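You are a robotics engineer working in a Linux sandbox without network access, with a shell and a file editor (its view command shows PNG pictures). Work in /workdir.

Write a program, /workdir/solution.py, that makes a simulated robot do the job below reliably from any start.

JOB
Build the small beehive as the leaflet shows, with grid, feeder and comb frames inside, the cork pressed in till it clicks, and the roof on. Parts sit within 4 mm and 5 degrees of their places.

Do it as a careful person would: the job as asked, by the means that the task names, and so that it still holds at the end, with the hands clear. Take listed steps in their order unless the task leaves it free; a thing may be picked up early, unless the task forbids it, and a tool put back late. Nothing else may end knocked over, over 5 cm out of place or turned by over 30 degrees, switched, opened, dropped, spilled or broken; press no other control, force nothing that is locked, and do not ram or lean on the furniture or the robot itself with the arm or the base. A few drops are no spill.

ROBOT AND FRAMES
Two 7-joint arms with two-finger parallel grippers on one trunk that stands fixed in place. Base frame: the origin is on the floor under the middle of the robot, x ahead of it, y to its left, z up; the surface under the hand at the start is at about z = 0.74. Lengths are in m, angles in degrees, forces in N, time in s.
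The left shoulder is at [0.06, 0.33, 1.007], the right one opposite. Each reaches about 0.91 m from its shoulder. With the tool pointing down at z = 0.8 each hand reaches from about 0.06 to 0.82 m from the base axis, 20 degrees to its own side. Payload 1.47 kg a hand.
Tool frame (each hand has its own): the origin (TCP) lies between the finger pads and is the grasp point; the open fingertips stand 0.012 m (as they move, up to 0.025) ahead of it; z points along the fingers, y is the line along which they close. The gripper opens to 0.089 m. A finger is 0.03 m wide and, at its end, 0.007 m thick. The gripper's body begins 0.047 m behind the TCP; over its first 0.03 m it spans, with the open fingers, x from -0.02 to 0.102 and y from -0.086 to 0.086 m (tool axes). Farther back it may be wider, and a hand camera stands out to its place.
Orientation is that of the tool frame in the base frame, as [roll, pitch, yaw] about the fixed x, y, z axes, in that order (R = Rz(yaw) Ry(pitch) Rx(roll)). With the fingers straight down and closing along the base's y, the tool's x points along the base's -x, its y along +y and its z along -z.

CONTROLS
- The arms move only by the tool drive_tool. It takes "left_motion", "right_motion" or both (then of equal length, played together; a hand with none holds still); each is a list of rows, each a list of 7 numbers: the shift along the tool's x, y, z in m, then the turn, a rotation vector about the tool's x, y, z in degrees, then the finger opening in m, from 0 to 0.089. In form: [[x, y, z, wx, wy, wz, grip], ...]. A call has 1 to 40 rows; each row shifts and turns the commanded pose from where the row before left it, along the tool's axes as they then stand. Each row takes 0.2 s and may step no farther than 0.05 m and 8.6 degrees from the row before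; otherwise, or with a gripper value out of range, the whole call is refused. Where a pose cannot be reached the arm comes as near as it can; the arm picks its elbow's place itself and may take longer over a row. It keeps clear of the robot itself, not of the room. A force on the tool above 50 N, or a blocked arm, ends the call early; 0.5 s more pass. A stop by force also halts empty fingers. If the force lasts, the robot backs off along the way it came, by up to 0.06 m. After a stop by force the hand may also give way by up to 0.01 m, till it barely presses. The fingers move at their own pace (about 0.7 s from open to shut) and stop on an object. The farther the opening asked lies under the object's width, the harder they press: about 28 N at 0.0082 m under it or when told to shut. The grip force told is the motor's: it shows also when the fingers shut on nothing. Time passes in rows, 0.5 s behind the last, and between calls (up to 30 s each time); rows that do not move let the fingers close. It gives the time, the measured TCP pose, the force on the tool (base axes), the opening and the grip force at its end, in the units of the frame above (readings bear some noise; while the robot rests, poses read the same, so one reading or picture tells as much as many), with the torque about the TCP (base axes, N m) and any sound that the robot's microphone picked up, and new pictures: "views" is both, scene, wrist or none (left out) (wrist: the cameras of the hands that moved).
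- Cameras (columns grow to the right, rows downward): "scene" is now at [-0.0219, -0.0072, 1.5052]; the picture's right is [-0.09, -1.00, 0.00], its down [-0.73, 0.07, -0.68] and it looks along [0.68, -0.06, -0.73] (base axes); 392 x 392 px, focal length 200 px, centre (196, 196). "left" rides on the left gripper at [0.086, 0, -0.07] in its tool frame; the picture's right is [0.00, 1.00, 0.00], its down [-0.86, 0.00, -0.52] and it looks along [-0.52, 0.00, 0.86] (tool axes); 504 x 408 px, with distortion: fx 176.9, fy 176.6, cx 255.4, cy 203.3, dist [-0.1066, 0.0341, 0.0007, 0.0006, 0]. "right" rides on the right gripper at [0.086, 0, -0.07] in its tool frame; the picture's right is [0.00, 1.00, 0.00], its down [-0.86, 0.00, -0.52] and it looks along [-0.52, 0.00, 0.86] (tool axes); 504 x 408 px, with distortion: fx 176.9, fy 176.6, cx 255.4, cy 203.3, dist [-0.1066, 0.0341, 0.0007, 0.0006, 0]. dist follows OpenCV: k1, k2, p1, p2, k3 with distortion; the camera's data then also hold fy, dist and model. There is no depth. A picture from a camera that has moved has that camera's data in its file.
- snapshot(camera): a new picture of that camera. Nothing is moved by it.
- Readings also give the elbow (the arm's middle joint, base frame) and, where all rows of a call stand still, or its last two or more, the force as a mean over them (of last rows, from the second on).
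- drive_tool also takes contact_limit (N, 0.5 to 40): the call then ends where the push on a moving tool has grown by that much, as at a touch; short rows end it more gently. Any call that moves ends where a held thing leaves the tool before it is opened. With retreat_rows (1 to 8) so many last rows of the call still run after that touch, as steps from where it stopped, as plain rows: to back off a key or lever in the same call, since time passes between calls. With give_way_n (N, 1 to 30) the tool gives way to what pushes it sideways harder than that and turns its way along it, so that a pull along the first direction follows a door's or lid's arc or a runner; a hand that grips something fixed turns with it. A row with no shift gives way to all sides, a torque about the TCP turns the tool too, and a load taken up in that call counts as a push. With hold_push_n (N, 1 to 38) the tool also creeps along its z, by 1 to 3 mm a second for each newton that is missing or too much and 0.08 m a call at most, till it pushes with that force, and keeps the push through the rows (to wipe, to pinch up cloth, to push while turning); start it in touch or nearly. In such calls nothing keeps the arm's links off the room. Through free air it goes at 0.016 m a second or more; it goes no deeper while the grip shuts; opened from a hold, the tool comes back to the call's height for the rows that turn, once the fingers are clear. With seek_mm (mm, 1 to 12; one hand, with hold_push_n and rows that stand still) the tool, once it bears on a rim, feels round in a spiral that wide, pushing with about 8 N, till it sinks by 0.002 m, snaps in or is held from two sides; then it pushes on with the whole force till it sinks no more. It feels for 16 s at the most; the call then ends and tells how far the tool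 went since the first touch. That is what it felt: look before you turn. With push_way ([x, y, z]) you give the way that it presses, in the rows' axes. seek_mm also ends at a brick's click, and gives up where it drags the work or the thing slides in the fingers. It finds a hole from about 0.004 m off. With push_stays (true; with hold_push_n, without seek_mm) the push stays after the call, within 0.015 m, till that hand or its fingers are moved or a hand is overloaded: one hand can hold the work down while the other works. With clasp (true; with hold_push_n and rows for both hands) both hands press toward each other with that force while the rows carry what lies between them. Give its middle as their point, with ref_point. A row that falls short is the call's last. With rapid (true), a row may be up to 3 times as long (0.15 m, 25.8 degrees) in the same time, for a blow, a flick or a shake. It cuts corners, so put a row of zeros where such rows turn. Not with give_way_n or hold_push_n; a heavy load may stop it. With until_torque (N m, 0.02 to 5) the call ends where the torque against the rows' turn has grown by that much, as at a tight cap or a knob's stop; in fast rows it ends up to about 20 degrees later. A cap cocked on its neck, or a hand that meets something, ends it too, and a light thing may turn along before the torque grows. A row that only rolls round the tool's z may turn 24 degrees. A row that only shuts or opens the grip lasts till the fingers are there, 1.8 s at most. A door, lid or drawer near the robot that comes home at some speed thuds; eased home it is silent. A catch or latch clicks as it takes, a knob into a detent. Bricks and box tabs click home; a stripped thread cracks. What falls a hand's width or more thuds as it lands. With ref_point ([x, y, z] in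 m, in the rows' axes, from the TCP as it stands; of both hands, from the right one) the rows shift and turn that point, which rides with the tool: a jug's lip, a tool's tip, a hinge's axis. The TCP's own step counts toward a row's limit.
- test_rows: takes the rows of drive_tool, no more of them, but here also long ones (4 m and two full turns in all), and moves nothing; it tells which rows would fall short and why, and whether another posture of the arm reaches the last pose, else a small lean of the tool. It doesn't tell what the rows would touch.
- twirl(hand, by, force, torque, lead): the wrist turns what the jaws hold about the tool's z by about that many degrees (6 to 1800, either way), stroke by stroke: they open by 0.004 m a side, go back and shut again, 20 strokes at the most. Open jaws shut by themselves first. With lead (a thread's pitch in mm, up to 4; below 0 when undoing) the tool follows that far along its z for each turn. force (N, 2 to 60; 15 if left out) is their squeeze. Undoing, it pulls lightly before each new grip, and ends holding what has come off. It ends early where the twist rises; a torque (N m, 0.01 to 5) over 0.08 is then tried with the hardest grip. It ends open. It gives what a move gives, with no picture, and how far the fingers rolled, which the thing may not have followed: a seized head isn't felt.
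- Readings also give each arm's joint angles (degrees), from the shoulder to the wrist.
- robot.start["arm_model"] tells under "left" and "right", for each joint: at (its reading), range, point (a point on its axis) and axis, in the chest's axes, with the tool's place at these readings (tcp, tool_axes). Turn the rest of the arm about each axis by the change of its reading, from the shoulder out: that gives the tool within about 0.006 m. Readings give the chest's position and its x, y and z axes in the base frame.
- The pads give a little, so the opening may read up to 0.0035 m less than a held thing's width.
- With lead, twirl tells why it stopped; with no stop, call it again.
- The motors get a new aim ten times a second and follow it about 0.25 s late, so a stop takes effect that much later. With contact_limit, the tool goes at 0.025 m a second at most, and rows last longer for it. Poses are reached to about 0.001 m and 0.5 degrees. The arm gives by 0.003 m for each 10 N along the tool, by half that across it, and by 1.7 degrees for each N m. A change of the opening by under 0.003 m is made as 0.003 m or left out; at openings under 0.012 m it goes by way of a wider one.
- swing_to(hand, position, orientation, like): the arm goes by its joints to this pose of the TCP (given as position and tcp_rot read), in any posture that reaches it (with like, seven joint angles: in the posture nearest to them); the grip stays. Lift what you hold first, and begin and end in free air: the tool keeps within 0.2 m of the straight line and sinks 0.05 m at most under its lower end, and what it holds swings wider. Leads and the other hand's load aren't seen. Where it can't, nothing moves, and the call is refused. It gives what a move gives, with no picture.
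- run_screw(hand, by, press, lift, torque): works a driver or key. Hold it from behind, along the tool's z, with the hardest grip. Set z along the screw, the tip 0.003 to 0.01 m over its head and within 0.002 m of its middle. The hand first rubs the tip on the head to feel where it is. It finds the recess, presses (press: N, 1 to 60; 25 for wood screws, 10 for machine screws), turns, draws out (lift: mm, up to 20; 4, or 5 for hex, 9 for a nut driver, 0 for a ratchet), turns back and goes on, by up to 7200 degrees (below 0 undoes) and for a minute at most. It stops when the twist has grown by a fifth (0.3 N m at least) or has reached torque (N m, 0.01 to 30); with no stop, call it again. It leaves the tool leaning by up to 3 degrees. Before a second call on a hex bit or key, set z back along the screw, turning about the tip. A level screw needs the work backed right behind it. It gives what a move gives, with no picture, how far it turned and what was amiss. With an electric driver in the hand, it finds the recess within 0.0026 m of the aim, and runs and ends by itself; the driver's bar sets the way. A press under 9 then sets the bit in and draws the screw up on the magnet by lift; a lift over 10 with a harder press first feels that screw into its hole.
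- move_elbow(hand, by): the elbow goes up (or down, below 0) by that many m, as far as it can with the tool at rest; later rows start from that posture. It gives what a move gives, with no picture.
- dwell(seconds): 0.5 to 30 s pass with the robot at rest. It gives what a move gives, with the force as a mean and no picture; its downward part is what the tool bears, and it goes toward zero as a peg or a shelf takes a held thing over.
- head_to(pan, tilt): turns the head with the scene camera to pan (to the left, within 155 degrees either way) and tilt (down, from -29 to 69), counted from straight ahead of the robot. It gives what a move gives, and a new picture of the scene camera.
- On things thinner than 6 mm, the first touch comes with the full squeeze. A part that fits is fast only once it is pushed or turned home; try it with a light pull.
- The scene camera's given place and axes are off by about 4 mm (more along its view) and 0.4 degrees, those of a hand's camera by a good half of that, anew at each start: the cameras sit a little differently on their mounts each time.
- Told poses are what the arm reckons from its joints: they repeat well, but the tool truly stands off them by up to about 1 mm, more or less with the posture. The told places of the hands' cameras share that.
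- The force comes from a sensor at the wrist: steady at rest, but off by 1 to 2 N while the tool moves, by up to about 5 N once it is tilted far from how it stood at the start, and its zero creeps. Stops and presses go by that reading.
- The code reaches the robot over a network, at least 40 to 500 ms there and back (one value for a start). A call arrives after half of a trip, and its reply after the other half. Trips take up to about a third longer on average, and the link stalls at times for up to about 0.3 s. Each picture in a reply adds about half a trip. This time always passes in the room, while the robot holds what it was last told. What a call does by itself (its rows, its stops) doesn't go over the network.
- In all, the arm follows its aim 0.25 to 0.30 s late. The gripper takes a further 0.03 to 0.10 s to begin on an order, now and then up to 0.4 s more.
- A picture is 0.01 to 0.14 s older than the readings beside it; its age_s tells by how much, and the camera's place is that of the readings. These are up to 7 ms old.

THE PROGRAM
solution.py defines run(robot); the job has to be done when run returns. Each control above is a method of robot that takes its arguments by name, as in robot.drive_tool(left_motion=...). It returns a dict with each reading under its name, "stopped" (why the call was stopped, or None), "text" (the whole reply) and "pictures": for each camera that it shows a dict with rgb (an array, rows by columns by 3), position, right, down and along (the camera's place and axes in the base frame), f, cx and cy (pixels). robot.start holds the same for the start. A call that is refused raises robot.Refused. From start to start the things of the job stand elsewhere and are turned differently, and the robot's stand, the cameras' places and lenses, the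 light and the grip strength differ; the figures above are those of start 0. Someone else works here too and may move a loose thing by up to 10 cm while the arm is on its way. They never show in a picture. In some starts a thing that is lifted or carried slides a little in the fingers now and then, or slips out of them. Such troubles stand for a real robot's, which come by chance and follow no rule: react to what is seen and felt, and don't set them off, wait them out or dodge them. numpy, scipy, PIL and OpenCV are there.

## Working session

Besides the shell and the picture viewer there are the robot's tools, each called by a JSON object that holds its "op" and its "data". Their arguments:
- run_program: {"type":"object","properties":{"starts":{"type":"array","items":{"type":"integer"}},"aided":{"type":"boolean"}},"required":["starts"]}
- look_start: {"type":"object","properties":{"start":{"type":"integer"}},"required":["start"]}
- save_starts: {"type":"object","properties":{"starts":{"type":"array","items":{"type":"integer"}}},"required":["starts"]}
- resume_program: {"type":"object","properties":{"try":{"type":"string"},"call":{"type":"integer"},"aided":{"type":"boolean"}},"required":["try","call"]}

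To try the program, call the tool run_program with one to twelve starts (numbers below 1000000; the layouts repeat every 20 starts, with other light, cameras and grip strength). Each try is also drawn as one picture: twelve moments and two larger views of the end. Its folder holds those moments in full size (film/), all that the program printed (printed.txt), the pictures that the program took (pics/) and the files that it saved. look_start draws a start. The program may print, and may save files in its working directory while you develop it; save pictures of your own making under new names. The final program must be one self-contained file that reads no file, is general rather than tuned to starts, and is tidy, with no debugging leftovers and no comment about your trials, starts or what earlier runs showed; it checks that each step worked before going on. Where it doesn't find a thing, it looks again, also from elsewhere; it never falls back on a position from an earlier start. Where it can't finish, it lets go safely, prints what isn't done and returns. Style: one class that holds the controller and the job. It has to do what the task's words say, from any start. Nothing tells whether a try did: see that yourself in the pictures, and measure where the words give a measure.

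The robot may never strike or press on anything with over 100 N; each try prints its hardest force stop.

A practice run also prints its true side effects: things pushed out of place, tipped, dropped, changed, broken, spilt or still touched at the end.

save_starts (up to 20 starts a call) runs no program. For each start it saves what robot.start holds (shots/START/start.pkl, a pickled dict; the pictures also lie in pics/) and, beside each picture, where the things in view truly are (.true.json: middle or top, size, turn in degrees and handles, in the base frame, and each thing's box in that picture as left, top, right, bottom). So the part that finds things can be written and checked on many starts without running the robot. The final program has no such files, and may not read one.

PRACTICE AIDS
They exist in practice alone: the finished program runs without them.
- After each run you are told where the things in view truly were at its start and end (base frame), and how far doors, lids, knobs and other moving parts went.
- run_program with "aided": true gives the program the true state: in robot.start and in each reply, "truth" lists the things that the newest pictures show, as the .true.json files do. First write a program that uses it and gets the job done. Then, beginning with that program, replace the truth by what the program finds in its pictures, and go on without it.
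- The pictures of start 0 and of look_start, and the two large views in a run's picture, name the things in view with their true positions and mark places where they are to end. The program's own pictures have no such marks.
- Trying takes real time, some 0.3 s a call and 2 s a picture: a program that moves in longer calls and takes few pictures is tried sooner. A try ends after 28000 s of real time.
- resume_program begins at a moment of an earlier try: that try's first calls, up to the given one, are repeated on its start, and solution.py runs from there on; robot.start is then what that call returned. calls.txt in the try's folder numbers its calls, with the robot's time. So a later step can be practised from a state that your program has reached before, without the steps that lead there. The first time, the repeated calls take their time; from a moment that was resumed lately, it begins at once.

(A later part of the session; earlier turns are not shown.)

```bash
cd /workdir; cat src/p4_job.py | tail -n +520; cat dev/hook.py; cat dev/stress.py; cat dev/stress.sh; cat dev/build.sh; cat dev/ed.py
```

```text
            if height < entry - 3 * MM:
                push = min(push + 3, 13)
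            self.move(hand, shift(z=0.005) @ self.tool(hand))
        else:
            raise Setback(f"the {name} does not go in")
        self.let_go(hand, 0.05 * UP)
        seat = self.poses[name] = self.seat(name, place)
        if name == "cork" and not self.clicked():
            self.press_cork(hand, seat)
        seen = self.measure({"hive": SURE, name: LIKELY}, self.look(*cameras),
                            **{name: ([name], seat, spread(1, (0.2, 0.7, 0.5)))})
        self.park(OTHER[hand])
        if not seen or not self.in_place(name, place, slack=1.5):
            raise Setback(f"the {name} has not stayed in its place")

    def set_down(self, hand):
        """Puts the held part down on the freest piece of table nearby."""
        self.park(OTHER[hand])
        name, tool = self.held[hand][0], self.tool(hand)
        others = without(self.poses, name)
        foot = np.append(middle(name, self.poses[name])[:2],
                         apply(self.poses[name], model(name)["corners"])[:, 2].min() - 0.02)
        tools = np.array([shift(*place - foot) @ tool for place in self.table])
        room = np.minimum(clearance(tools, hand_boxes(WIDE_OPEN), opaque(others)) + 0.08,
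                          elbow_room(self.table, self.table, others))
        self.travel(hand, tools[np.argmin(strain(hand, tools) - 50 * np.minimum(room, 0.15)
                                          + length(self.table - foot))])
        self.carry(hand, shift(z=-0.045) @ self.poses[name])
        self.let_go(hand, 0.05 * UP)

    # ---- the job

    def choose(self, step):
        """The loose part for this step (one that lies in the hive comes first), the grip to pick
        it up with if there is any, and which of hive floor and rack have to be drawn nearer."""
        names = [name for name in self.poses if kind(name) == kind(step) and name not in self.built]
        if not names:
            raise Setback(f"the {step} has not been seen")
        hive = self.poses["hive"], bounds(model("hive")["cores"])
        names = [name for name in names
                 if gap(self.poses[name], model(name)["cores"], *hive)[0] < 2 * MM] or names
        names.sort(key=lambda name: not has_fallen(self.poses[name]))
        least, best = np.inf, (names[0], None, ())
        for bases in ((), ("hive",), ("rack",), ("rack", "hive")):
            effort = len(bases) * (20 if has_fallen(self.poses[names[0]]) else 6)
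            if least < effort or self.drawn.intersection(bases):
                continue
            moved = {name: DRAW @ pose for base in bases for name, pose in self.poses.items()
                     if name == base or stands_on(name, base, self.poses)}
            for name in names:
                plan = plan_move(name, {**self.poses, **moved}, PLACES[step], shunned=self.shunned)
                if plan.cost + effort < least:
                    least, best = plan.cost + effort, (name, plan.grips[0], bases)
        return best

    def fetch(self, name, grip, bases):
        """Picks a part up, or does the next thing that is needed for that."""
        if bases:
            self.draw_nearer(bases[0])
            self.look_again(name)
        elif grip:
            self.pick_up(name, grip)
        else:
            self.rake(name)
            raise Setback(f"the {name} lay where it could not be gripped")

    def deliver(self, name, place):
        """Hands the held part over as often as it takes, and puts it in."""
        while True:
            (hand, (_, in_hand, width)), = self.held.items()
            plan = plan_move(name, self.poses, place, Grip(hand, inverse(in_hand), width, 0))
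            if len(plan.grips) == 1:
                return self.put_in(name, hand, plan.place)
            if not plan.grips or self.hand_overs >= 3:
                self.set_down(hand)
                raise Setback(f"the {name} has to be picked up anew")
            self.hand_overs += 1
            self.hand_over(name, *plan.grips)

    def is_home(self, name, place):
        return not self.held and (name != "cork" or self.clicked()) and any(
            self.in_place(name, place @ turn("z", twin), slack=1.3)
            for twin in TWINS.get(kind(name), [0]))

    def install(self, step):
        """Does one step of the leaflet, starting over after each setback."""
        name, place, troubles = step, PLACES[step], collections.Counter()
        while sum(troubles.values()) < 24 and max(troubles.values(), default=0) < 8:
            try:
                if troubles:
                    self.look_again(name)
                if name == "cork" and name in self.poses and not self.held and (
                        troubles or has_fallen(self.poses[name])):
                    self.inspect_cork()
                if not (troubles and self.is_home(name, place)):
                    while not self.held:
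                        name, grip, bases = self.choose(step)
                        self.fetch(name, grip, bases)
                    self.deliver(name, place)
                self.built.append(name)
                return
            except Setback as trouble:
                print(f"Setback: {trouble}.")
                troubles[str(trouble)] += 1
        raise Setback(f"the {step} could not be built in")

    def run(self):
        try:
            self.survey()
            for step in PLACES:
                self.install(step)
            print("The hive is built.")
        except Exception as trouble:  # Whatever went wrong, the hands still have to let go safely.
            print(f"Stopped: {trouble}. Not done: {', '.join(list(PLACES)[len(self.built):])}.")
        for hand in list(self.held):
            with contextlib.suppress(Setback):
                self.set_down(hand)
        with contextlib.suppress(Setback):
            self.clear_hands()


def run(robot):
    HiveBuilder(robot).run()


# ===== dev logging =====
import pickle, time, traceback, os
np.set_printoptions(suppress=True,linewidth=200)
_LOG=open('log.txt','w'); _N=[0]; _T=[0.0]; _B=[None]; _M=[0]
def log(*a): _LOG.write(f'[{_N[0]} {_T[0]:.0f}s] '+' '.join(str(x) for x in a)+'\n'); _LOG.flush()
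def p6(T): return '('+' '.join(f'{v:.1f}' for v in np.r_[T[:3,3]*1000,Rotation.from_matrix(T[:3,:3]).as_rotvec(degrees=True)])+')'
def _wrap(name,after=None,before=None):
    if not hasattr(HiveBuilder,name): return
    f=getattr(HiveBuilder,name)
    def g(self,*a,**k):
        _B[0]=self
        c=before(self,*a,**k) if before else None
        r=f(self,*a,**k)
        if after: after(self,r,c,*a,**k)
        return r
    setattr(HiveBuilder,name,g)
class _Robot:
    def __init__(s,r): s._r=r; s.start=r.start; s.Refused=r.Refused
    def __getattr__(s,n):
        def f(**k):
            _N[0]+=1
            try: r=getattr(s._r,n)(**k)
            except s.Refused as e: log('REFUSED',n,e); raise
            _T[0]=r.get('time_s',_T[0]); _X['last']=n
            if 'right_elbow' in r and _B[0] is not None and _B[0].table is not None:
                tb=_B[0].table.min(0); _X['stack']=min(_X.get('stack',(9,)),(round(float(length(np.maximum(np.array(r['right_elbow'])-[tb[0]-.435,tb[1]+.235,1.125],0))),3),_N[0],r['right_elbow']))
            if n=='test_rows': log('   test',r['text'][:200].replace('\n',' / ')); return r
            h=k.get('hand') or ('left' if 'left_motion' in k else 'right' if 'right_motion' in k else None)
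            odd=[l for l in r['text'].split('\n') if l and not l.startswith(('left_','right_','chest','head pan','time_s','stops so far','left joints allow','right joints allow'))]
            if h: log('   .',n[:5],h[0],len(k.get(h+'_motion',[])),{a:b for a,b in k.items() if np.isscalar(b) and a!='hand'} or '',r[h+'_position'],'F',r[h+'_force'],'M',r[h+'_moment'],'w',r[h+'_grip_width'])
            if r['stopped'] or (odd and n not in('snapshot','head_to')): log('   . !' if len(odd)==1 and 'as much as was asked' in odd[0] else '  !',' / '.join(odd).replace('; the commanded pose now lies on the row\'s line, as far along as the tool got','')[:500],[x for x in r if x not in s.start and not x.startswith(('left','right','stop'))])
            if n=='snapshot': _X.setdefault('truth',[]).append(r.get('truth') or [])
            return r
        return f
_X={}
def _pack(views): return [{**{k:v for k,v in w.items() if k not in('likeness','image')},'image':np.clip(w['image']+.5,0,255).astype(np.uint8)} for w in views]
def _state(s): return {k:__import__('copy').deepcopy(v) for k,v in vars(s).items() if k not in('robot','reading')}
_ag=agreement; _S={}
def agreement(views,name,poses,*a):
    r=_ag(views,name,poses,*a); _S[name]=r; _S['views']=[v['pose'] for v in views]; _S['poses']=poses; return r
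def _m_after(s,r,c,names,views,*a,**k):
    names=list(names)[::-1]
    if len(views)>3: return
    _M[0]+=1
    pickle.dump({'views':_pack(views),'posed':_S['views'],'fitted':_S['poses'],'before':c,'after':_state(s),'names':names,'reading':{k:v for k,v in s.reading.items() if k!='pictures'},'args':(a,k)},open(f'm{_M[0]:03d}.pkl','wb'))
    log(f' m{_M[0]}',''.join(v['camera'][0] for v in views),*[f'| {n} {_S.get(n) or 0:.2f} {p6(inverse(c["poses"][n])@_S["poses"][n])}' for n in names],'' if r else 'FAIL')
_wrap('measure',_m_after,lambda s,*a,**k:_state(s))
def _f_after(s,r,c,name,views,*a,**k):
    if _X.get('fv') is not views:
        _X['fv']=views; _M[0]+=1; pickle.dump({'views':_pack(views),'before':c,'after':_state(s),'names':[name],'args':(a,k),'reading':{k:v for k,v in s.reading.items() if k!='pictures'}},open(f'm{_M[0]:03d}.pkl','wb'))
    log(f' find m{_M[0]}',name,r,p6(s.poses[name]@shift(*model(name)['middle'])) if r else '',f'{_ag(views,name,s.poses) or 0:.2f}' if r else '')
_wrap('find',_f_after,lambda s,*a,**k:_state(s))
_wrap('calibrate',lambda s,r,c,v:log(' mounts',*[p6(m) for m in s.mounts.values()]))
_wrap('lower',lambda s,r,c,h,n,seat,*a,**k:log(' lower',n,'from',c,'to',p6(inverse(seat)@s.poses[n]),'F',s.reading[h+'_force']),lambda s,h,n,seat,*a,**k:p6(inverse(seat)@s.poses[n]))
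_TN={'hive floor':'hive','yellow hive wall':'yellow wall','blue hive wall':'blue wall','white hive wall':'white wall','red queen grid':'grid','comb frame':'frame','green entrance gate':'gate','bee feeder':'feeder','inner cover':'cover','hive roof':'roof','cork':'cork'}
def _truth(s,n,place):
    th=sum(_X.get('truth',[])[-2:],[]); H=[t for t in th if t['name']=='hive floor']; P=[t for t in th if _TN.get(t['name'])==kind(n)]
    if not H or not P: return '-'
    h=s.poses['hive'].copy(); h[:3,3]=np.array(H[0]['centre'])-h[:3,:3]@model('hive')['middle']; h[2,3]=TABLE
    t=min(P,key=lambda t:length(np.array(t['centre'])-middle(n,s.poses[n])))
    return f"{((apply(inverse(h@place),np.array(t['centre']))-model(n)['middle'])*1000).round(1)} yaw {(t['yaw']-H[0]['yaw']+45)%90-45:.0f} tilt {t.get('tilt')}"
_wrap('in_place',lambda s,r,c,n,place,slack=1:log('INPLACE' if 1<slack<2 else ' seated' if _X.get('last')=='snapshot' else ' felt',n,r,p6(inverse(s.poses['hive']@place)@s.poses[n]),'truth',_truth(s,n,place)))
_wrap('take',lambda s,r,c,n,g:log(' took',n,'w',s.width(g.hand),'force',s.reading[g.hand+'_grasp_force']))
def _step(s,step,*a):
    if len(s.built)>LAST: raise Setback('enough')
    log('STEP',step,'cpu',round(time.process_time())); pickle.dump(_state(s),open(f'state{_N[0]}.pkl','wb'))
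_wrap('install',None,_step)
_in=HiveBuilder.install; HiveBuilder.install=lambda s,step:_in(s,step) if list(PLACES).index(step)>=len(s.built) else None
_pm=plan_move
def plan_move(name,poses,place,*a,**k):
    p=_pm(name,poses,place,*a,**k)
    log(' plan',name,f'{p.cost:.1f}',*[f'{g.hand} w{g.width*1000:.0f} lean{g.lean} {p6(g.pose)}' for g in p.grips]); return p
_cp=cork_pose
def cork_pose(views,poses):
    p=_cp(views,poses); _M[0]+=1; st={**_state(_B[0]),'poses':{**poses,'cork':p}}
    pickle.dump({'views':_pack(views),'before':_state(_B[0]),'after':st},open(f'm{_M[0]:03d}.pkl','wb')); log(f' inspect m{_M[0]}',len(views),p6(p@shift(z=.012)),'axis',p[:3,2].round(2),f"{_ag(views,'cork',st['poses']):.2f}"); return p
_lr=low_route
def low_route(hand,*a):
    w=_lr(hand,*a); log(' route',None if w is None else len(w)); return w
_wrap('swing',None,lambda s,h,g:distance(s.tool(h),g)<0.004 and angle_between(s.tool(h),g)<3 and log(' drift',(posture(h,g)['joints']-s.reading[h+'_joint angles']).round()))
def _la(s,*a): pickle.dump(_state(s),open(f'state{_N[0]}.pkl','wb'))
_wrap('look_again',None,_la)
_si=Setback.__init__
def _sinit(self,*a): _si(self,*a); log('SETBACK',*a)
Setback.__init__=_sinit
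RESUME=None; LOOK=True; LAST=99
def run(robot):
    b=HiveBuilder(_Robot(robot))
    if RESUME:
        vars(b).update(pickle.loads(RESUME)); HiveBuilder.survey=lambda s:(s.look_again(list(PLACES)[len(s.built)]),len(s.built)==11 and s.inspect_cork()) if LOOK else None
    try: b.run()
    except Exception: log(traceback.format_exc()); print(traceback.format_exc()[-600:])
    log('END',b.built,'cpu',round(time.process_time()),'stack',_X.get('stack'))

# forced drops (dev only)
DROP_P=1; DROP_STEPS=%STEPS%; DROP_SEED=%SEED%
_fe=HiveBuilder.ferry; _dropped=set()
def _ferry_drop(s,h,*stops):
    k=len(s.built); name=s.held[h][0]
    if k in _dropped or k not in DROP_STEPS or s.held[h][2]>STRADDLE: return _fe(s,h,*stops)
    _dropped.add(k)
    r=np.random.default_rng([DROP_SEED,k,int(abs(s.robot.start['left_position'][0])*1e4)]); f=r.uniform(*DROP_STEPS[k])
    way=low_route(h,*s.held[h][:2],[s.tool(h),*stops],s.poses)
    if way is None or r.uniform()>DROP_P: return _fe(s,h,*stops)
    s.drive(h,way[:int(f*len(way))+1]); s.held.clear(); log('FORCED DROP',name,round(f,2),p6(s.poses[name]))
    s.set_fingers(h,s.width(h)+0.006); s.call('dwell',seconds=1.0)
    raise Setback(f'the {name} was dropped on purpose')
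HiveBuilder.ferry=_ferry_drop
#!/bin/bash
# stress.sh "{2:(0.3,0.7)}" seed [state]: dev build that drops the parts of these steps on the way to the hive
cd /workdir; dev/build.sh dev $3; sed "s/%STEPS%/$1/; s/%SEED%/$2/" dev/stress.py >> solution.py
#!/bin/bash
# build.sh dev [statefile] | final
cd /workdir
python3 - "$@" <<'P'
import sys,glob
s='\n\n'.join(open(f).read() for f in sorted(glob.glob('src/p*.py')))
if sys.argv[1]=='dev':
    s+=open('dev/hook.py').read()
    if len(sys.argv)>2: s+='\nRESUME=%r\n'%open(sys.argv[2],'rb').read()
compile(s,'solution.py','exec')
open('solution.py','w').write(s); print(len(s.split('\n')),'lines')
P
"""tiny edit helper: sub(file, old, new)"""
import re
def path(f): 
    import glob
    return glob.glob(f'/workdir/src/p{f}*.py')[0] if isinstance(f,int) else f
def sub(f,old,new):
    p=path(f); s=open(p).read()
    assert s.count(old)==1,(s.count(old),old)
    open(p,'w').write(s.replace(old,new))
def fun(f,name,new):
    """replace a function or method by name"""
    p=path(f); L=open(p).read().split('\n')
    i=[k for k,l in enumerate(L) if re.match(rf'\s{{0,4}}def {name}\(',l)]; assert len(i)==1,(name,i); i=i[0]
    ind=len(L[i])-len(L[i].lstrip()); j=i+1
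    while j<len(L) and (not L[j].strip() or len(L[j])-len(L[j].lstrip())>ind): j+=1
    if new:
        while not L[j-1].strip(): j-=1
    open(p,'w').write('\n'.join(L[:i]+(new.strip('\n').split('\n') if new else [])+L[j:]))
```

```bash
cd /workdir; cat src/p3_plan.py
```

```text
# ------------------------------------------------------------------------------------- planning

UPPER_ARM, FOREARM, WRIST_OFFSET, WRIST_TO_TCP = 0.2977, 0.3512, 0.076, 0.247
UP = np.array([0.0, 0.0, 1.0])
REACH_MARGIN = 0.006
BACK_LEAN = 42
CRUISE = 1.06
CARRY = TABLE + 0.17
RUN_IN = 0.037
SCOOP = 38
STRADDLE = 0.086
IN_LINE = np.cos(np.radians(30))
DOUBT = 10
DRAW = shift(x=-0.04)
MEETING_PLACES = np.array([(0.48 + x, y, CRUISE - 0.01) for x in (0, -0.04, 0.04, 0.08, 0.12)
                           for y in sorted(np.linspace(-0.25, 0.25, 11), key=abs)])
CAMERA = shift(0.086, 0, -0.07) @ turn("y", -31.1)
TABLE_TOP = shift(z=TABLE), np.array([[[0.0, 1.3], [-1.0, 1.0], [-0.1, 0.0]]])

# The ways the fingers close on a part, as turns of its y axis about its z and x axes.
FACES, ENDS, EDGES = (0, 0), (90, 0), (0, 90)


def holds(xs, ys, zs, way, width, depths):
    """The middle of each grip, its way and width, and how far the fingertips go past the middle."""
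    return [(point, way, width, depth) for *point, depth in itertools.product(xs, ys, zs, depths)]


def plate_holds(xs, height, thickness):
    return (holds(xs, [0], (12, 45, 78), FACES, thickness, (12, 0))
            + holds(xs[1:-1], [0], [height / 2], EDGES, height,
                    thickness / 2 - np.array([1.5, 3, 6])))


# Where each part is held to build it in, and where else it may be picked up when it has fallen.
HOLDS = {
    "yellow wall": holds((-70, -45, -20, 0, 65), [0], [72], FACES, 8, [18]),
    "blue wall": holds((-70, -45, -20, 0, 65), [0], [72], FACES, 8, [18]),
    "white wall": holds((-36, -18, 0, 18, 36), [0], [72], FACES, 8, [18]),
    "grid": holds((-36, -18, 0, 18, 36), [0], [72], FACES, 6, [18]),
    "frame": holds((-44, -22, 0, 22, 44), [0], [78], FACES, 16, [24]),
    "feeder": holds([0], [0], [70], FACES, 8, (18, 6)),
    "gate": [((0, y, 57), ENDS, 18, depth) for y, depth in ((-15, 8), (-19, 7), (-22, 5))]
    + holds([0], [0], (24, 33, 42, 49, 55), ENDS, 44, (3, 5, 8))
    + holds((-12, 12), [0], (14, 28), FACES, 3, [9]),
    "cover": [((0, 0, 16), way, 22, depth) for way in (FACES, ENDS) for depth in (7.5, 4)],
    "cork": [((0, 0, z), (way, 0), 28, depth) for way in range(0, 180, 15)
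             for z, depth in ((17, 6.5), (17, 2), (19, 1))],
    "roof": holds([0], [0], [60], FACES, 20, (9.5, 5)),
    "hive": holds((-102, 102), (-62, 62), [124], FACES, 26, [10]),
    "rack": holds([-110], [90], [52], FACES, 8, [12]),
}
RESCUE_HOLDS = {
    "yellow wall": plate_holds((-83, -45, -10, 10, 65, 83), 90, 8)
    + holds([36], [7], (30, 45), ENDS, 15, (1.8, 0))
    + holds([-40], [-8], [27], ENDS, 55.4, (2.8, 0)),
    "blue wall": plate_holds((-83, -45, -10, 10, 65, 83), 90, 8)
    + holds([36], [-7], (30, 45), ENDS, 15, (1.8, 0)),
    "white wall": plate_holds((-43, -20, 0, 20, 43), 90, 8),
    "grid": plate_holds((-45, -20, 0, 20, 45), 89, 6),
    "frame": holds((-50, 0, 50), [0], (8, 40), FACES, 9, (12, 2))
    + holds((-58, -30, 0, 30, 58), [0], [78], FACES, 16, [6])
    + holds((-40, -20, 0, 20, 40), [0], [41], EDGES, 82, (3, 1.5, -1.5, -6))
    + holds((-73, -30, 0, 30, 73), [0], [77.5], EDGES, 9, (6, 3, -4.2)),
    "feeder": holds([0], (-28, 0, 28), (15, 40), ENDS, 51.5, (12, 0))
    + holds([0], (-24, 24), [30], EDGES, 60, (10, -8)),
    "gate": holds((-6, 6), [0], [33], EDGES, 66, (3, 5)),
    "cover": holds((-94, -45, 0, 45, 94), (-54, 0, 54), [3], EDGES, 6, (12, 0)),
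    "cork": holds([0], [0], [-1.5], ENDS, 28, (6, 3)),
    "roof": holds((-35, 35), [0], [60], FACES, 20, (9.5, 5, 0))
    + holds((-60, 0, 60), (-82, 82), [14], FACES, 6, (16, 6))
    + holds((-122, 122), [0], [14], ENDS, 6, (16, 6)),
}
# The turns about its upright axis that leave a part as it is.
TWINS = {"white wall": (0, 180), "grid": (0, 180), "frame": (0, 180), "feeder": (0, 180),
         "roof": (0, 180), "cork": range(0, 360, 60)}
# How high over its place a part meets each narrow opening on its way down.
ENTRIES = {"yellow wall": [120], "blue wall": [120], "white wall": [120], "grid": [90],
           "feeder": [90], "frame": [82, 8], "gate": [40], "cover": [30], "cork": [8],
           "roof": [40]}

Grip = collections.namedtuple("Grip", "hand pose width lean")
Plan = collections.namedtuple("Plan", "cost grips place")


def shoulder(hand):
    return np.array([0.06, 0.33 * SIDE[hand], 1.007])


def angle_about(axis, first, second):
    return np.arctan2(dot(np.cross(first, second), axis), dot(first, second))


def posture(hand, tools):
    """The elbow-up arm for each tool pose: joint angles, reach to spare, elbow and wrist."""
    axis = tools[..., :3, 2]
    hub = forearm = tools[..., :3, 3] - WRIST_TO_TCP * axis - shoulder(hand)
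    for _ in range(3):
        hinge = unit(np.cross(forearm, axis))
        wrist = hub - WRIST_OFFSET * np.cross(axis, hinge)
        span, ahead = length(wrist)[..., None], unit(wrist * [1, 1, 0])
        upper, lower = (np.arccos(wrist[..., 2:] / span) + sign * np.arccos(
            np.clip((near ** 2 + span ** 2 - far ** 2) / (2 * near * span), -1, 1))
            for sign, near, far in ((-1, UPPER_ARM, FOREARM), (1, FOREARM, UPPER_ARM)))
        elbow = UPPER_ARM * (ahead * np.sin(upper) + UP * np.cos(upper))
        upper, lower = upper - np.radians(10.16), lower + np.radians(12.75)
        forearm = ahead * np.sin(lower) + UP * np.cos(lower)
    joints = np.concatenate([
        angle_about(UP, np.array([1, 0, 0]), ahead), upper, 0 * upper, lower - upper,
        angle_about(forearm, np.cross(UP, ahead), hinge), angle_about(hinge, forearm, axis),
        angle_about(axis, np.cross(axis, hinge), tools[..., :3, 0])], axis=-1)
    joints[..., ::2] *= -SIDE[hand]
    return {"joints": np.degrees(joints), "spare": UPPER_ARM + FOREARM - span[..., 0],
            "elbow": elbow + shoulder(hand), "wrist": wrist + shoulder(hand)}


def strain(hand, tools, margin=REACH_MARGIN):
    """How awkward each tool pose is for the arm; infinite where it is out of reach."""
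    arm = posture(hand, tools)
    _, _, _, elbow, twist, bend, roll = np.abs(np.moveaxis(arm["joints"], -1, 0))
    cost = ((np.maximum(0.05 - arm["spare"], 0) / 0.04) ** 2 + np.maximum(roll - 150, 0) / 25
            + np.maximum(30 - bend, 0) / 20)
    possible = ((arm["spare"] > margin) & (arm["joints"][..., 1] > -BACK_LEAN) & (elbow < 170)
                & (twist < 130) & (bend > 10) & (bend < 150) & (roll < 173))
    return np.where(possible, cost, np.inf)


def tilt(poses):
    """The angle of each tool pose from straight down, in degrees."""
    return np.degrees(np.arccos(np.clip(-poses[..., 2, 2], -1, 1)))


def has_fallen(pose):
    """Whether a part does not stand upright on the table or in the rack."""
    return bool(pose[2, 2] < 0.99 or pose[2, 3] > TABLE + 0.02)


def stands_on(name, base, poses):
    """Whether a part's middle is over the hive floor or the rack."""
    point = middle(name, inverse(poses[base]) @ poses[name])
    return contains(model(base)["boxes"][:1, :2], point[None, :2]).item()


def within_reach(hand, tools):
    """The tool poses, drawn in where the arm is too short, or out where it would lean far back."""
    tools = tools.copy()
    for _ in range(4):
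        arm = posture(hand, tools)
        outward = (np.maximum(1 - BACK_LEAN - arm["joints"][..., 1], 0) * 3 * MM
                   - np.maximum(REACH_MARGIN - arm["spare"], 0))
        tools[..., :3, 3] += outward[..., None] * unit((arm["wrist"] - shoulder(hand)) * [1, 1, 0])
    return tools


def climb(hand, tools, count=10, height=CRUISE):
    """The way from each tool pose up to a height."""
    rise = np.maximum(height - tools[..., 2, 3], 0)
    poses = np.repeat(tools[None], count + 1, axis=0)
    poses[..., 2, 3] += np.multiply.outer(np.linspace(0, 1, count + 1) ** 1.3, rise)
    poses[1:] = within_reach(hand, poses[1:])
    return poses


def stages(hand, start, joints, goal, stride):
    """Poses on the way to `goal`, between which the tool turns by `stride` degrees at most."""
    change = posture(hand, goal)["joints"] - joints
    shares = np.linspace(0, 1, int(np.abs(change[[0, 4, 6]]).sum() / stride) + 2)[1:-1]
    axis = unit(np.cross(start[:3, 2], goal[:3, 2]))
    swivel = axis @ start[:3, :3] * angle_about(axis, start[:3, 2], goal[:3, 2])
    for share in shares:
        pose = within_reach(hand, shift(*share * (goal - start)[:3, 3]) @ start
                            @ nudge([0, 0, 0, *share * swivel]))
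        roll = joints[6] + share * change[6]
        yield pose @ turn("z", SIDE[hand] * (posture(hand, pose)["joints"][6] - roll))
    yield goal


def carrying_height(name, tools, in_hand):
    """How high each tool pose has to be for the part and the hand to pass over the hive."""
    points = np.vstack([apply(in_hand, model(name)["corners"]), *corners(hand_boxes(0.03))])
    return CARRY - (tools[..., 2, :3] @ points.T).min(-1)


def low_route(hand, name, in_hand, stops, poses):
    """The way of a laden hand through the stops, just over the hive; None if it is not free."""
    way = [stops[0]]
    for stop in stops[1:]:
        for stage in stages(hand, way[-1], posture(hand, way[-1])["joints"], stop, 20):
            way += between(way[-1], stage, 0.035)
    way = np.array(way)
    way[:, 2, 3] = np.maximum(way[:, 2, 3], carrying_height(name, way, in_hand))
    bodies = opaque(without(poses, name))
    for lift in (0, 0.025, 0.05):
        tools = within_reach(hand, shift(z=lift) @ way)
        room = np.minimum(clearance(tools, hand_boxes(0.03), bodies),
                          clearance(tools @ in_hand, model(name)["boxes"], bodies))
        if room.min() > 0.008 and strain(hand, tools, margin=2 * MM).max() < np.inf:
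            return tools
    return None


def round_the_corner(poses, tool, target):
    """A stop on the gate's way to `target` that takes it round the open hive, not over it."""
    along = middle("gate", inverse(poses["hive"]) @ poses["gate"])[0]
    corner = poses["hive"] @ shift(np.clip(along, -0.15, 0.15), -0.09)
    return shift(*(corner - target)[:2, 3]) @ tool


def leaned(lean):
    """The turn of a hand about its fingertips; at a steep lean it scoops a plate up by its rim."""
    return shift(z=0.018) @ turn("x", lean) @ shift(z=-0.018)


def allowance(lean):
    """How much wider than a part the fingers open."""
    return 0.018 if abs(lean) == SCOOP else 0.01


def opening_for(name, grip, poses):
    """How far the fingers open to go round a part: a little less where a neighbour is close."""
    opening = grip.width + allowance(grip.lean)
    room = clearance(poses[name] @ grip.pose @ leaned(grip.lean), hand_boxes(opening),
                     opaque(without(poses, name)))[0]
    return opening - 4 * MM * (room < 2 * MM and abs(grip.lean) < SCOOP)


def perch(hand, tool, poses):
    """The lowest pose over `tool` from which the wide open hand can safely have a look."""
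    tools = within_reach(hand, np.array([shift(z=z) @ tool for z in (0.07, 0.1, 0.13, 0.16)]))
    return tools[np.minimum(clearance(tools, hand_boxes(WIDE_OPEN), opaque(poses)), 0.012).argmax()]


def close_ups(name, poses):
    """A hand, and its poses all round a part from which the camera sees that from near."""
    rounds = []
    for hand in HANDS:
        tools = np.array([perch(hand, pointing_down(*middle(name, poses[name]) - 0.02 * UP, yaw)
                                @ turn("y", -15), poses) for yaw in range(0, 360, 72)])
        tools = tools[np.argsort(posture(hand, tools)["joints"][:, 6])]
        costs = strain(hand, climb(hand, tools, 3), margin=4 * MM).max(0)
        costs[clearance(tools, hand_boxes(WIDE_OPEN), opaque(poses)) < 0.008] = np.inf
        rounds.append((np.minimum(costs, 9).sum(), hand, tools[costs < np.inf]))
    return min(rounds)[1:]


def rolled(tool, side, angle, push):
    """The pose of the wide open hand, pushed along (mm) and rolled about one of its fingertips."""
    tip = shift(0, side * WIDE_OPEN / 2, fingertip(WIDE_OPEN))
    return tool @ shift(y=-side * push * MM) @ tip @ turn("x", side * angle) @ inverse(tip)


def above(name, place, height):
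    """A part's pose on its way down; the gate runs its foot along the wall to find its guides."""
    lean = (name == "gate") * np.clip((height / MM - 14) / 22, 0, 1)
    return place @ shift(y=1.8 * MM * lean ** 2, z=height) @ turn("x", 4 * lean)


def hover(name, place):
    """Where a part waits over its place, touching nothing."""
    return above(name, place @ spot(0, -10 * (name == "gate"), 0),
                 (ENTRIES[kind(name)][0] + 8) * MM)


@functools.lru_cache(None)
def grip_choices(name, fallen=False):
    """Tool poses in a part's frame at which both pads and nothing else meet it, with their widths
    and costs."""
    poses, widths, costs = [], [], []
    part = np.eye(4), model(name)["boxes" if name == "cork" else "cores"]
    for point, way, width, depth in HOLDS[name] + RESCUE_HOLDS.get(name, []) * fallen:
        tools = np.array([spot(*point) @ turn("zx", way) @ turn("z", flip) @ turn("y", angle)
                          for flip in (0, 180) for angle in np.arange(0, 360, 7.5)]
                         ) @ shift(z=depth * MM - fingertip(width * MM))
        tools = tools[gap(tools, hand_boxes((width + 3) * MM), np.eye(4),
                          model(name)["cores"]) > 1 * MM]
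        for side in (0, 1):
            pad = hand_boxes(width * MM)[side:4:2]
            tools = tools[gap(tools @ shift(y=(14 * side - 7) * MM), pad, *part) < -2.5 * MM]
        poses.extend(tools)
        widths.extend([width * MM] * len(tools))
        costs.extend([(point[0] / 60) ** 2 - depth / 20 + 5 * (width * MM > STRADDLE)] * len(tools))
    return np.array(poses), np.array(widths), np.array(costs) - min(costs)


def resemblance(tools, tool):
    """From 0 to 1, how much each of the tool poses is like the given one or its mirror image."""
    aligned = np.abs(tools[:, :3, 1] @ tool[:3, 1]) * (tools[:, :3, 2] @ tool[:3, 2])
    return np.exp(-(length(tools[:, :3, 3] - tool[:3, 3]) / 0.02) ** 2 - (1 - aligned) / 0.05)


def is_firm(name, grip):
    return resemblance(grip_choices(kind(name))[0], grip.pose).max() > 0.4


def hand_sweep(grip):
    """A grip's pose, and the boxes that the hand fills as it closes and opens."""
    ends = np.array([hand_boxes(grip.width), hand_boxes(min(grip.width + 0.012, WIDE_OPEN))])
    return grip.pose, np.stack([ends[..., 0].min(0), ends[..., 1].max(0)], axis=2)


def hand_over_cost(giver, taker, room):
    """How awkward a hand-over is; infinite if it leaves less than `room` between the hands."""
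    if (abs(giver.pose[:3, 2] @ taker.pose[:3, 2]) > IN_LINE
            or gap(*hand_sweep(giver), *hand_sweep(taker))[0] < room):
        return np.inf
    return meetings(giver, taker, MEETING_PLACES[:1])[1].min()


def relay(hand, choices, onward):
    """For each grip, the cost of going on by a hand-over, given the other hand's `onward` costs.
    Only a sample is tried out; all other grips count as doubtful."""
    grips, widths, own = choices
    costs = own + 7 + onward.min() + DOUBT
    takers = np.argsort(onward)[:np.sum(onward < onward.min() + DOUBT / 2)]
    for index in np.flatnonzero(own < np.inf)[::len(grips) // 150 + 1]:
        for taker in takers[::len(takers) // 16 + 1]:
            cost = hand_over_cost(Grip(hand, grips[index], widths[index], 0),
                                  Grip(OTHER[hand], grips[taker], widths[taker], 0), 5 * MM)
            if cost < DOUBT / 2:
                costs[index] = own[index] + 7 + onward[taker] + cost
                break
    return costs


def access(hand, name, choices, bodies, pose, start, lean=0):
    """For each grip, the cost of holding a part at `pose`, of moving it straight between there
    and `start`, and of climbing from `start`."""
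    grips, widths, costs = choices
    tools, starts = (at @ grips @ leaned(lean) for at in (pose, start))
    costs = costs + (tilt(tools) / 30) ** 2 + min(abs(lean), 8)
    costs += np.maximum(strain(hand, tools), strain(hand, starts))
    approach = climb(hand, shift(z=0.055) @ starts @ shift(z=-0.05), 4)
    approach[0] = tools @ shift(z=-RUN_IN)
    costs[strain(hand, approach, margin=4 * MM).max(0) == np.inf] = np.inf
    if abs(lean) == SCOOP:
        room = gap(grips @ leaned(lean), hand_boxes(widths.min() + allowance(lean)), np.eye(4),
                   model(name)["cores"])
        costs[(widths > 0.01) | (room < 1.5 * MM)] = np.inf
    lies_flat = abs(pose[2, 1]) > 0.97
    costs[tilt(tools) > np.where(widths > STRADDLE, 18 * lies_flat - 1,
                                 95 if has_fallen(pose) else 62)] = np.inf
    for width in set(widths[costs < np.inf]):
        chosen = (costs < np.inf) & (widths == width)
        way = climb(hand, starts[chosen], 6)
        hand_room = clearance([tools[chosen], tools[chosen] @ shift(z=-0.05), *way[:4]],
                              hand_boxes(min(width + allowance(lean) - 4 * MM, WIDE_OPEN)), bodies)
        hand_room = np.minimum(hand_room.reshape(6, -1).min(0),
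                               gap(tools[chosen], hand_boxes(width), *TABLE_TOP) + 0.3 * MM)
        part_room = clearance(way[1:5] @ inverse(grips[chosen]), model(name)["cores"], bodies)
        costs[chosen] += np.where((hand_room > 1 * MM) & (part_room.reshape(4, -1).min(0) > 0),
                                  np.maximum(1 - hand_room / (8 * MM), 0), np.inf)
    return costs


def plan_move(name, poses, place, held=None, shunned=()):
    """The easiest way to bring a part to `place` on the hive, from where it lies or from the grip
    `held`: one grip, or two with a hand-over between them, which others may have to follow.
    Tool poses near the `shunned` ones are avoided."""
    bodies, firm = opaque(without(poses, name)), grip_choices(kind(name))
    makeshift = not is_firm(name, held) if held else has_fallen(poses[name])
    choices = grip_choices(kind(name), makeshift)
    if held:
        present = held.pose, held.width, np.inf if makeshift else 0
        firm, choices = ([np.concatenate([[own], column]) for own, column in zip(present, table)]
                         for table in (firm, choices))
    (grips, widths, _), count = choices, len(firm[0])
    indices = np.arange(len(grips))
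    fresh = np.where((indices >= bool(held)) & (widths < 0.07), 0, np.inf)
    leans, picks, puts = (0, 3, -3) + (SCOOP, -SCOOP) * (len(grips) > count), {}, {}
    places = [place @ turn("z", twin) for twin in TWINS.get(kind(name), [0])]
    for hand in HANDS:
        if held:
            picks[hand] = np.where((indices == 0) & (hand == held.hand), 0, np.inf)[None]
        else:
            picks[hand] = np.array([access(hand, name, choices, bodies, poses[name],
                                           shift(z=0.015) @ poses[name], lean) for lean in leans])
            picks[hand] += sum(3 * resemblance(poses[name] @ grips, tool) for tool in shunned)
        puts[hand] = np.array([access(hand, name, firm, bodies, poses["hive"] @ twin,
                                      poses["hive"] @ hover(name, twin)) for twin in places])

    def grip(hand, index, picked):
        return Grip(hand, grips[index], widths[index],
                    picked * leans[picks[hand][:, index].argmin()])

    best, onward = Plan(np.inf, [], place), {}
    for hand in HANDS:
        rolls = posture(hand, np.array([poses[name], *poses["hive"] @ places])[:, None]
                        @ firm[0])["joints"][..., 6]
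        costs = picks[hand].min(0)[:count] + puts[hand] + ((rolls[1:] - rolls[0]) / 250) ** 2
        twin, index = np.unravel_index(costs.argmin(), costs.shape)
        if costs.min() < best.cost:
            best = Plan(costs.min(), [grip(hand, index, True)], places[twin])
        onward[hand] = np.r_[puts[hand].min(0), np.full(len(grips) - count, np.inf)] + fresh
    for further in range(3):
        if further:
            if best.cost <= 12 + np.min([*picks.values()]) + np.min([*onward.values()]):
                break
            onward = {hand: relay(hand, (grips, widths, choices[2] + fresh), onward[OTHER[hand]])
                      for hand in HANDS}
        for hand in HANDS:
            firsts = np.flatnonzero(picks[hand].min(0) < best.cost)
            costs = picks[hand].min(0)[firsts, None] + 5 + onward[OTHER[hand]]
            costs[np.abs(grips[firsts, :3, 2] @ grips[:, :3, 2].T) > IN_LINE] = np.inf
            order = zip(*np.unravel_index(np.argsort(costs, None)[:4000], costs.shape))
            for rank, (row, second) in enumerate(order):
                if costs[row, second] + rank / 300 >= best.cost:
                    break
                pair = [grip(hand, firsts[row], True), grip(OTHER[hand], second, False)]
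                cost = costs[row, second] + hand_over_cost(*pair, 3 * MM)
                if cost < best.cost:
                    best = Plan(cost, pair, place)
    return best


def post_grip(name, poses):
    """The easiest grip on a post of the hive floor or the rack; None if there is none."""
    grips, widths, _ = grip_choices(name)
    tools = poses[name] @ grips
    room = clearance(tools, hand_boxes(widths[0] + 0.01), opaque(poses))
    costs = np.array([np.where(room > 2 * MM, strain(hand, tools) + (tilt(tools) / 30) ** 2, np.inf)
                      for hand in HANDS])
    side, index = np.unravel_index(costs.argmin(), costs.shape)
    return Grip(HANDS[side], grips[index], widths[index], 0) if costs.min() < np.inf else None


def elbow_room(places, table, poses):
    """How far each place on the table is from the table's edge and from the things on it."""
    edges = ConvexHull(table[:, :2]).equations
    things = np.vstack([apply(pose, model(name)["skin"][0]) for name, pose in poses.items()])
    return np.minimum(-(places[:, :2] @ edges[:, :2].T + edges[:, 2]).max(1),
                      cdist(places[:, :2], things[:, :2]).min(1))


def plan_rake(name, poses, table, shunned):
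    """A hand, its pose just over a part and a shift that drags the part into the open; or None."""
    pose, others = poses[name], without(poses, name)
    points, normals, _, _ = model(name)["skin"]
    points = apply(pose, points[normals @ pose[2, :3] > 0.55])
    points = points[np.argsort(length(points - points.mean(0)))[:32:4]]
    tools = np.array([pointing_down(*point, yaw) @ turn("y", lean) for point in points
                      for yaw in range(0, 360, 30) for lean in (0, 25, -25)])
    tools = shift(z=0.012) @ tools @ shift(z=-fingertip(0))
    drags = np.array([(poses["hive"] @ turn("z", bearing))[:3, 0] * reach
                      for bearing in range(0, 360, 15) for reach in (0.04, 0.07, 0.1, 0.14)])
    ends = middle(name, pose) + drags
    merits = (np.minimum(elbow_room(ends, table, without(others, "rack")), 0.14) - length(drags) / 5
              - np.maximum(length(ends[:, :2]) - 0.68, 0))
    for drag in drags[np.argsort(-merits)]:
        way = np.array([shift(*share * drag) for share in np.linspace(0, 1, 6)])
        if clearance(way[1:] @ pose, model(name)["cores"], opaque(others)).min() < -5 * MM:
            continue
        room = clearance(way[:, None] @ tools, hand_boxes(0), opaque(others)).reshape(6, -1).min(0)
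        costs = np.array([strain(hand, way[:, None] @ tools).max(0) for hand in HANDS])
        costs += (np.where(room > 3 * MM, tilt(tools) / 25, np.inf) + np.linspace(0, 1, len(tools))
                  + sum(3 * resemblance(tools, tool) for tool in shunned))
        if costs.min() < np.inf:
            side, index = np.unravel_index(costs.argmin(), costs.shape)
            return HANDS[side], tools[index], shift(*drag)
    return None


def meetings(giver, taker, places):
    """Poses of a part for a hand-over, each hand pointing in and down, and their costs: a row
    for each place."""
    axes = {grip.hand: grip.pose[:3, 2] for grip in (giver, taker)}
    left, up = unit(axes["right"] - axes["left"]), -unit(axes["right"] + axes["left"])
    pose = np.eye(4)
    pose[:3, :3] = [np.cross(left, up), left, up]
    sways = np.array(list(itertools.product((0, 15, -15), (0, 20, -20, -40), (0, 20, -20))))
    poses = np.tile(np.eye(4), (len(places), len(sways), 1, 1))
    poses[..., :3, :3] = Rotation.from_euler("xyz", sways, degrees=True).as_matrix()
    poses[..., :3, 3] = places[:, None]
    poses = poses @ pose @ shift(*-giver.pose[:3, 3])
    return poses, length(sways) / 50 + sum(strain(grip.hand, poses @ grip.pose @ shift(z=-back)) / 2
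                                           for grip in (giver, taker) for back in (0, 0.11))


def arm_gap(hand, tools, other_tool):
    """For each tool pose, how far the middle line of that arm stays from the other arm's."""
    def line(side, poses):
        arm, shares = posture(side, poses), np.linspace(0, 1, 6)[:, None, None]
        return np.concatenate([arm["wrist"] + shares * (end - arm["wrist"]) for end in (
            arm["elbow"], (poses @ shift(z=-0.08))[:, :3, 3])])

    return length(line(hand, tools)[:, None] - line(OTHER[hand], other_tool[None])).min((0, 1))


def viewpoints(hand, name, poses, seat, other_tool, other_opening):
    """Free tool poses from which a hand's camera sees most of a part in the other hand, now and
    on its seat, the best first."""
    tools = np.array([shift(*middle(name, poses[name])) @ turn("z", bearing)
                      @ turn("y", 180 - slope) @ shift(z=-away) @ turn("z", roll)
                      @ inverse(CAMERA) for bearing in range(0, 360, 20) for slope in (40, 55, 70)
                      for away in (0.2, 0.25, 0.31) for roll in (0, 40, -40, 80, -80)])
    costs = strain(hand, tools) + (tilt(tools) / 70) ** 2
    costs[posture(hand, shift(z=0.08) @ tools)["joints"][:, 1] < -BACK_LEAN] = np.inf
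    tools, costs = tools[costs < 1.5], costs[costs < 1.5]
    own, other = hand_boxes(WIDE_OPEN), hand_boxes(other_opening)
    way = climb(hand, tools, 2)
    room = clearance(way, own, opaque(poses) + [(other_tool, other), TABLE_TOP])
    free = (room.reshape(3, -1).min(0) > 0.035) & (arm_gap(hand, way[-1], other_tool) > 0.18)
    for drop in (-0.05, 0, 0.06, 0.12):
        lowered = shift(z=-drop) @ other_tool
        free &= arm_gap(hand, tools, lowered) > 0.18
        free &= clearance(tools, own, [(lowered, other)]) > 0.035

    def area_seen(tool, pose):
        points, normals, _, _ = model(name)["skin"]
        points, eye = apply(pose, points + MM * normals), (tool @ CAMERA)[:3, 3]
        facing = dot(eye - points, normals @ pose[:3, :3].T)[:, 0] / length(eye - points) ** 2
        hands = [(pose @ inverse(poses[name]) @ other_tool, other), (tool, own[:-2])]
        return facing[facing > 0] @ ~hidden(eye, points[facing > 0],
                                            opaque({**poses, name: pose}) + hands)

    tools, costs = tools[free], costs[free]
    sights = unit((np.array([other_tool, *tools]) @ CAMERA)[:, :3, 3] - middle(name, poses[name]))
    merits = length(np.cross(sights[1:], sights[0])) * [
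        area_seen(tool, poses[name]) + area_seen(tool, seat) for tool in tools]
    return tools[np.argsort(-merits / (1 + costs))]
```

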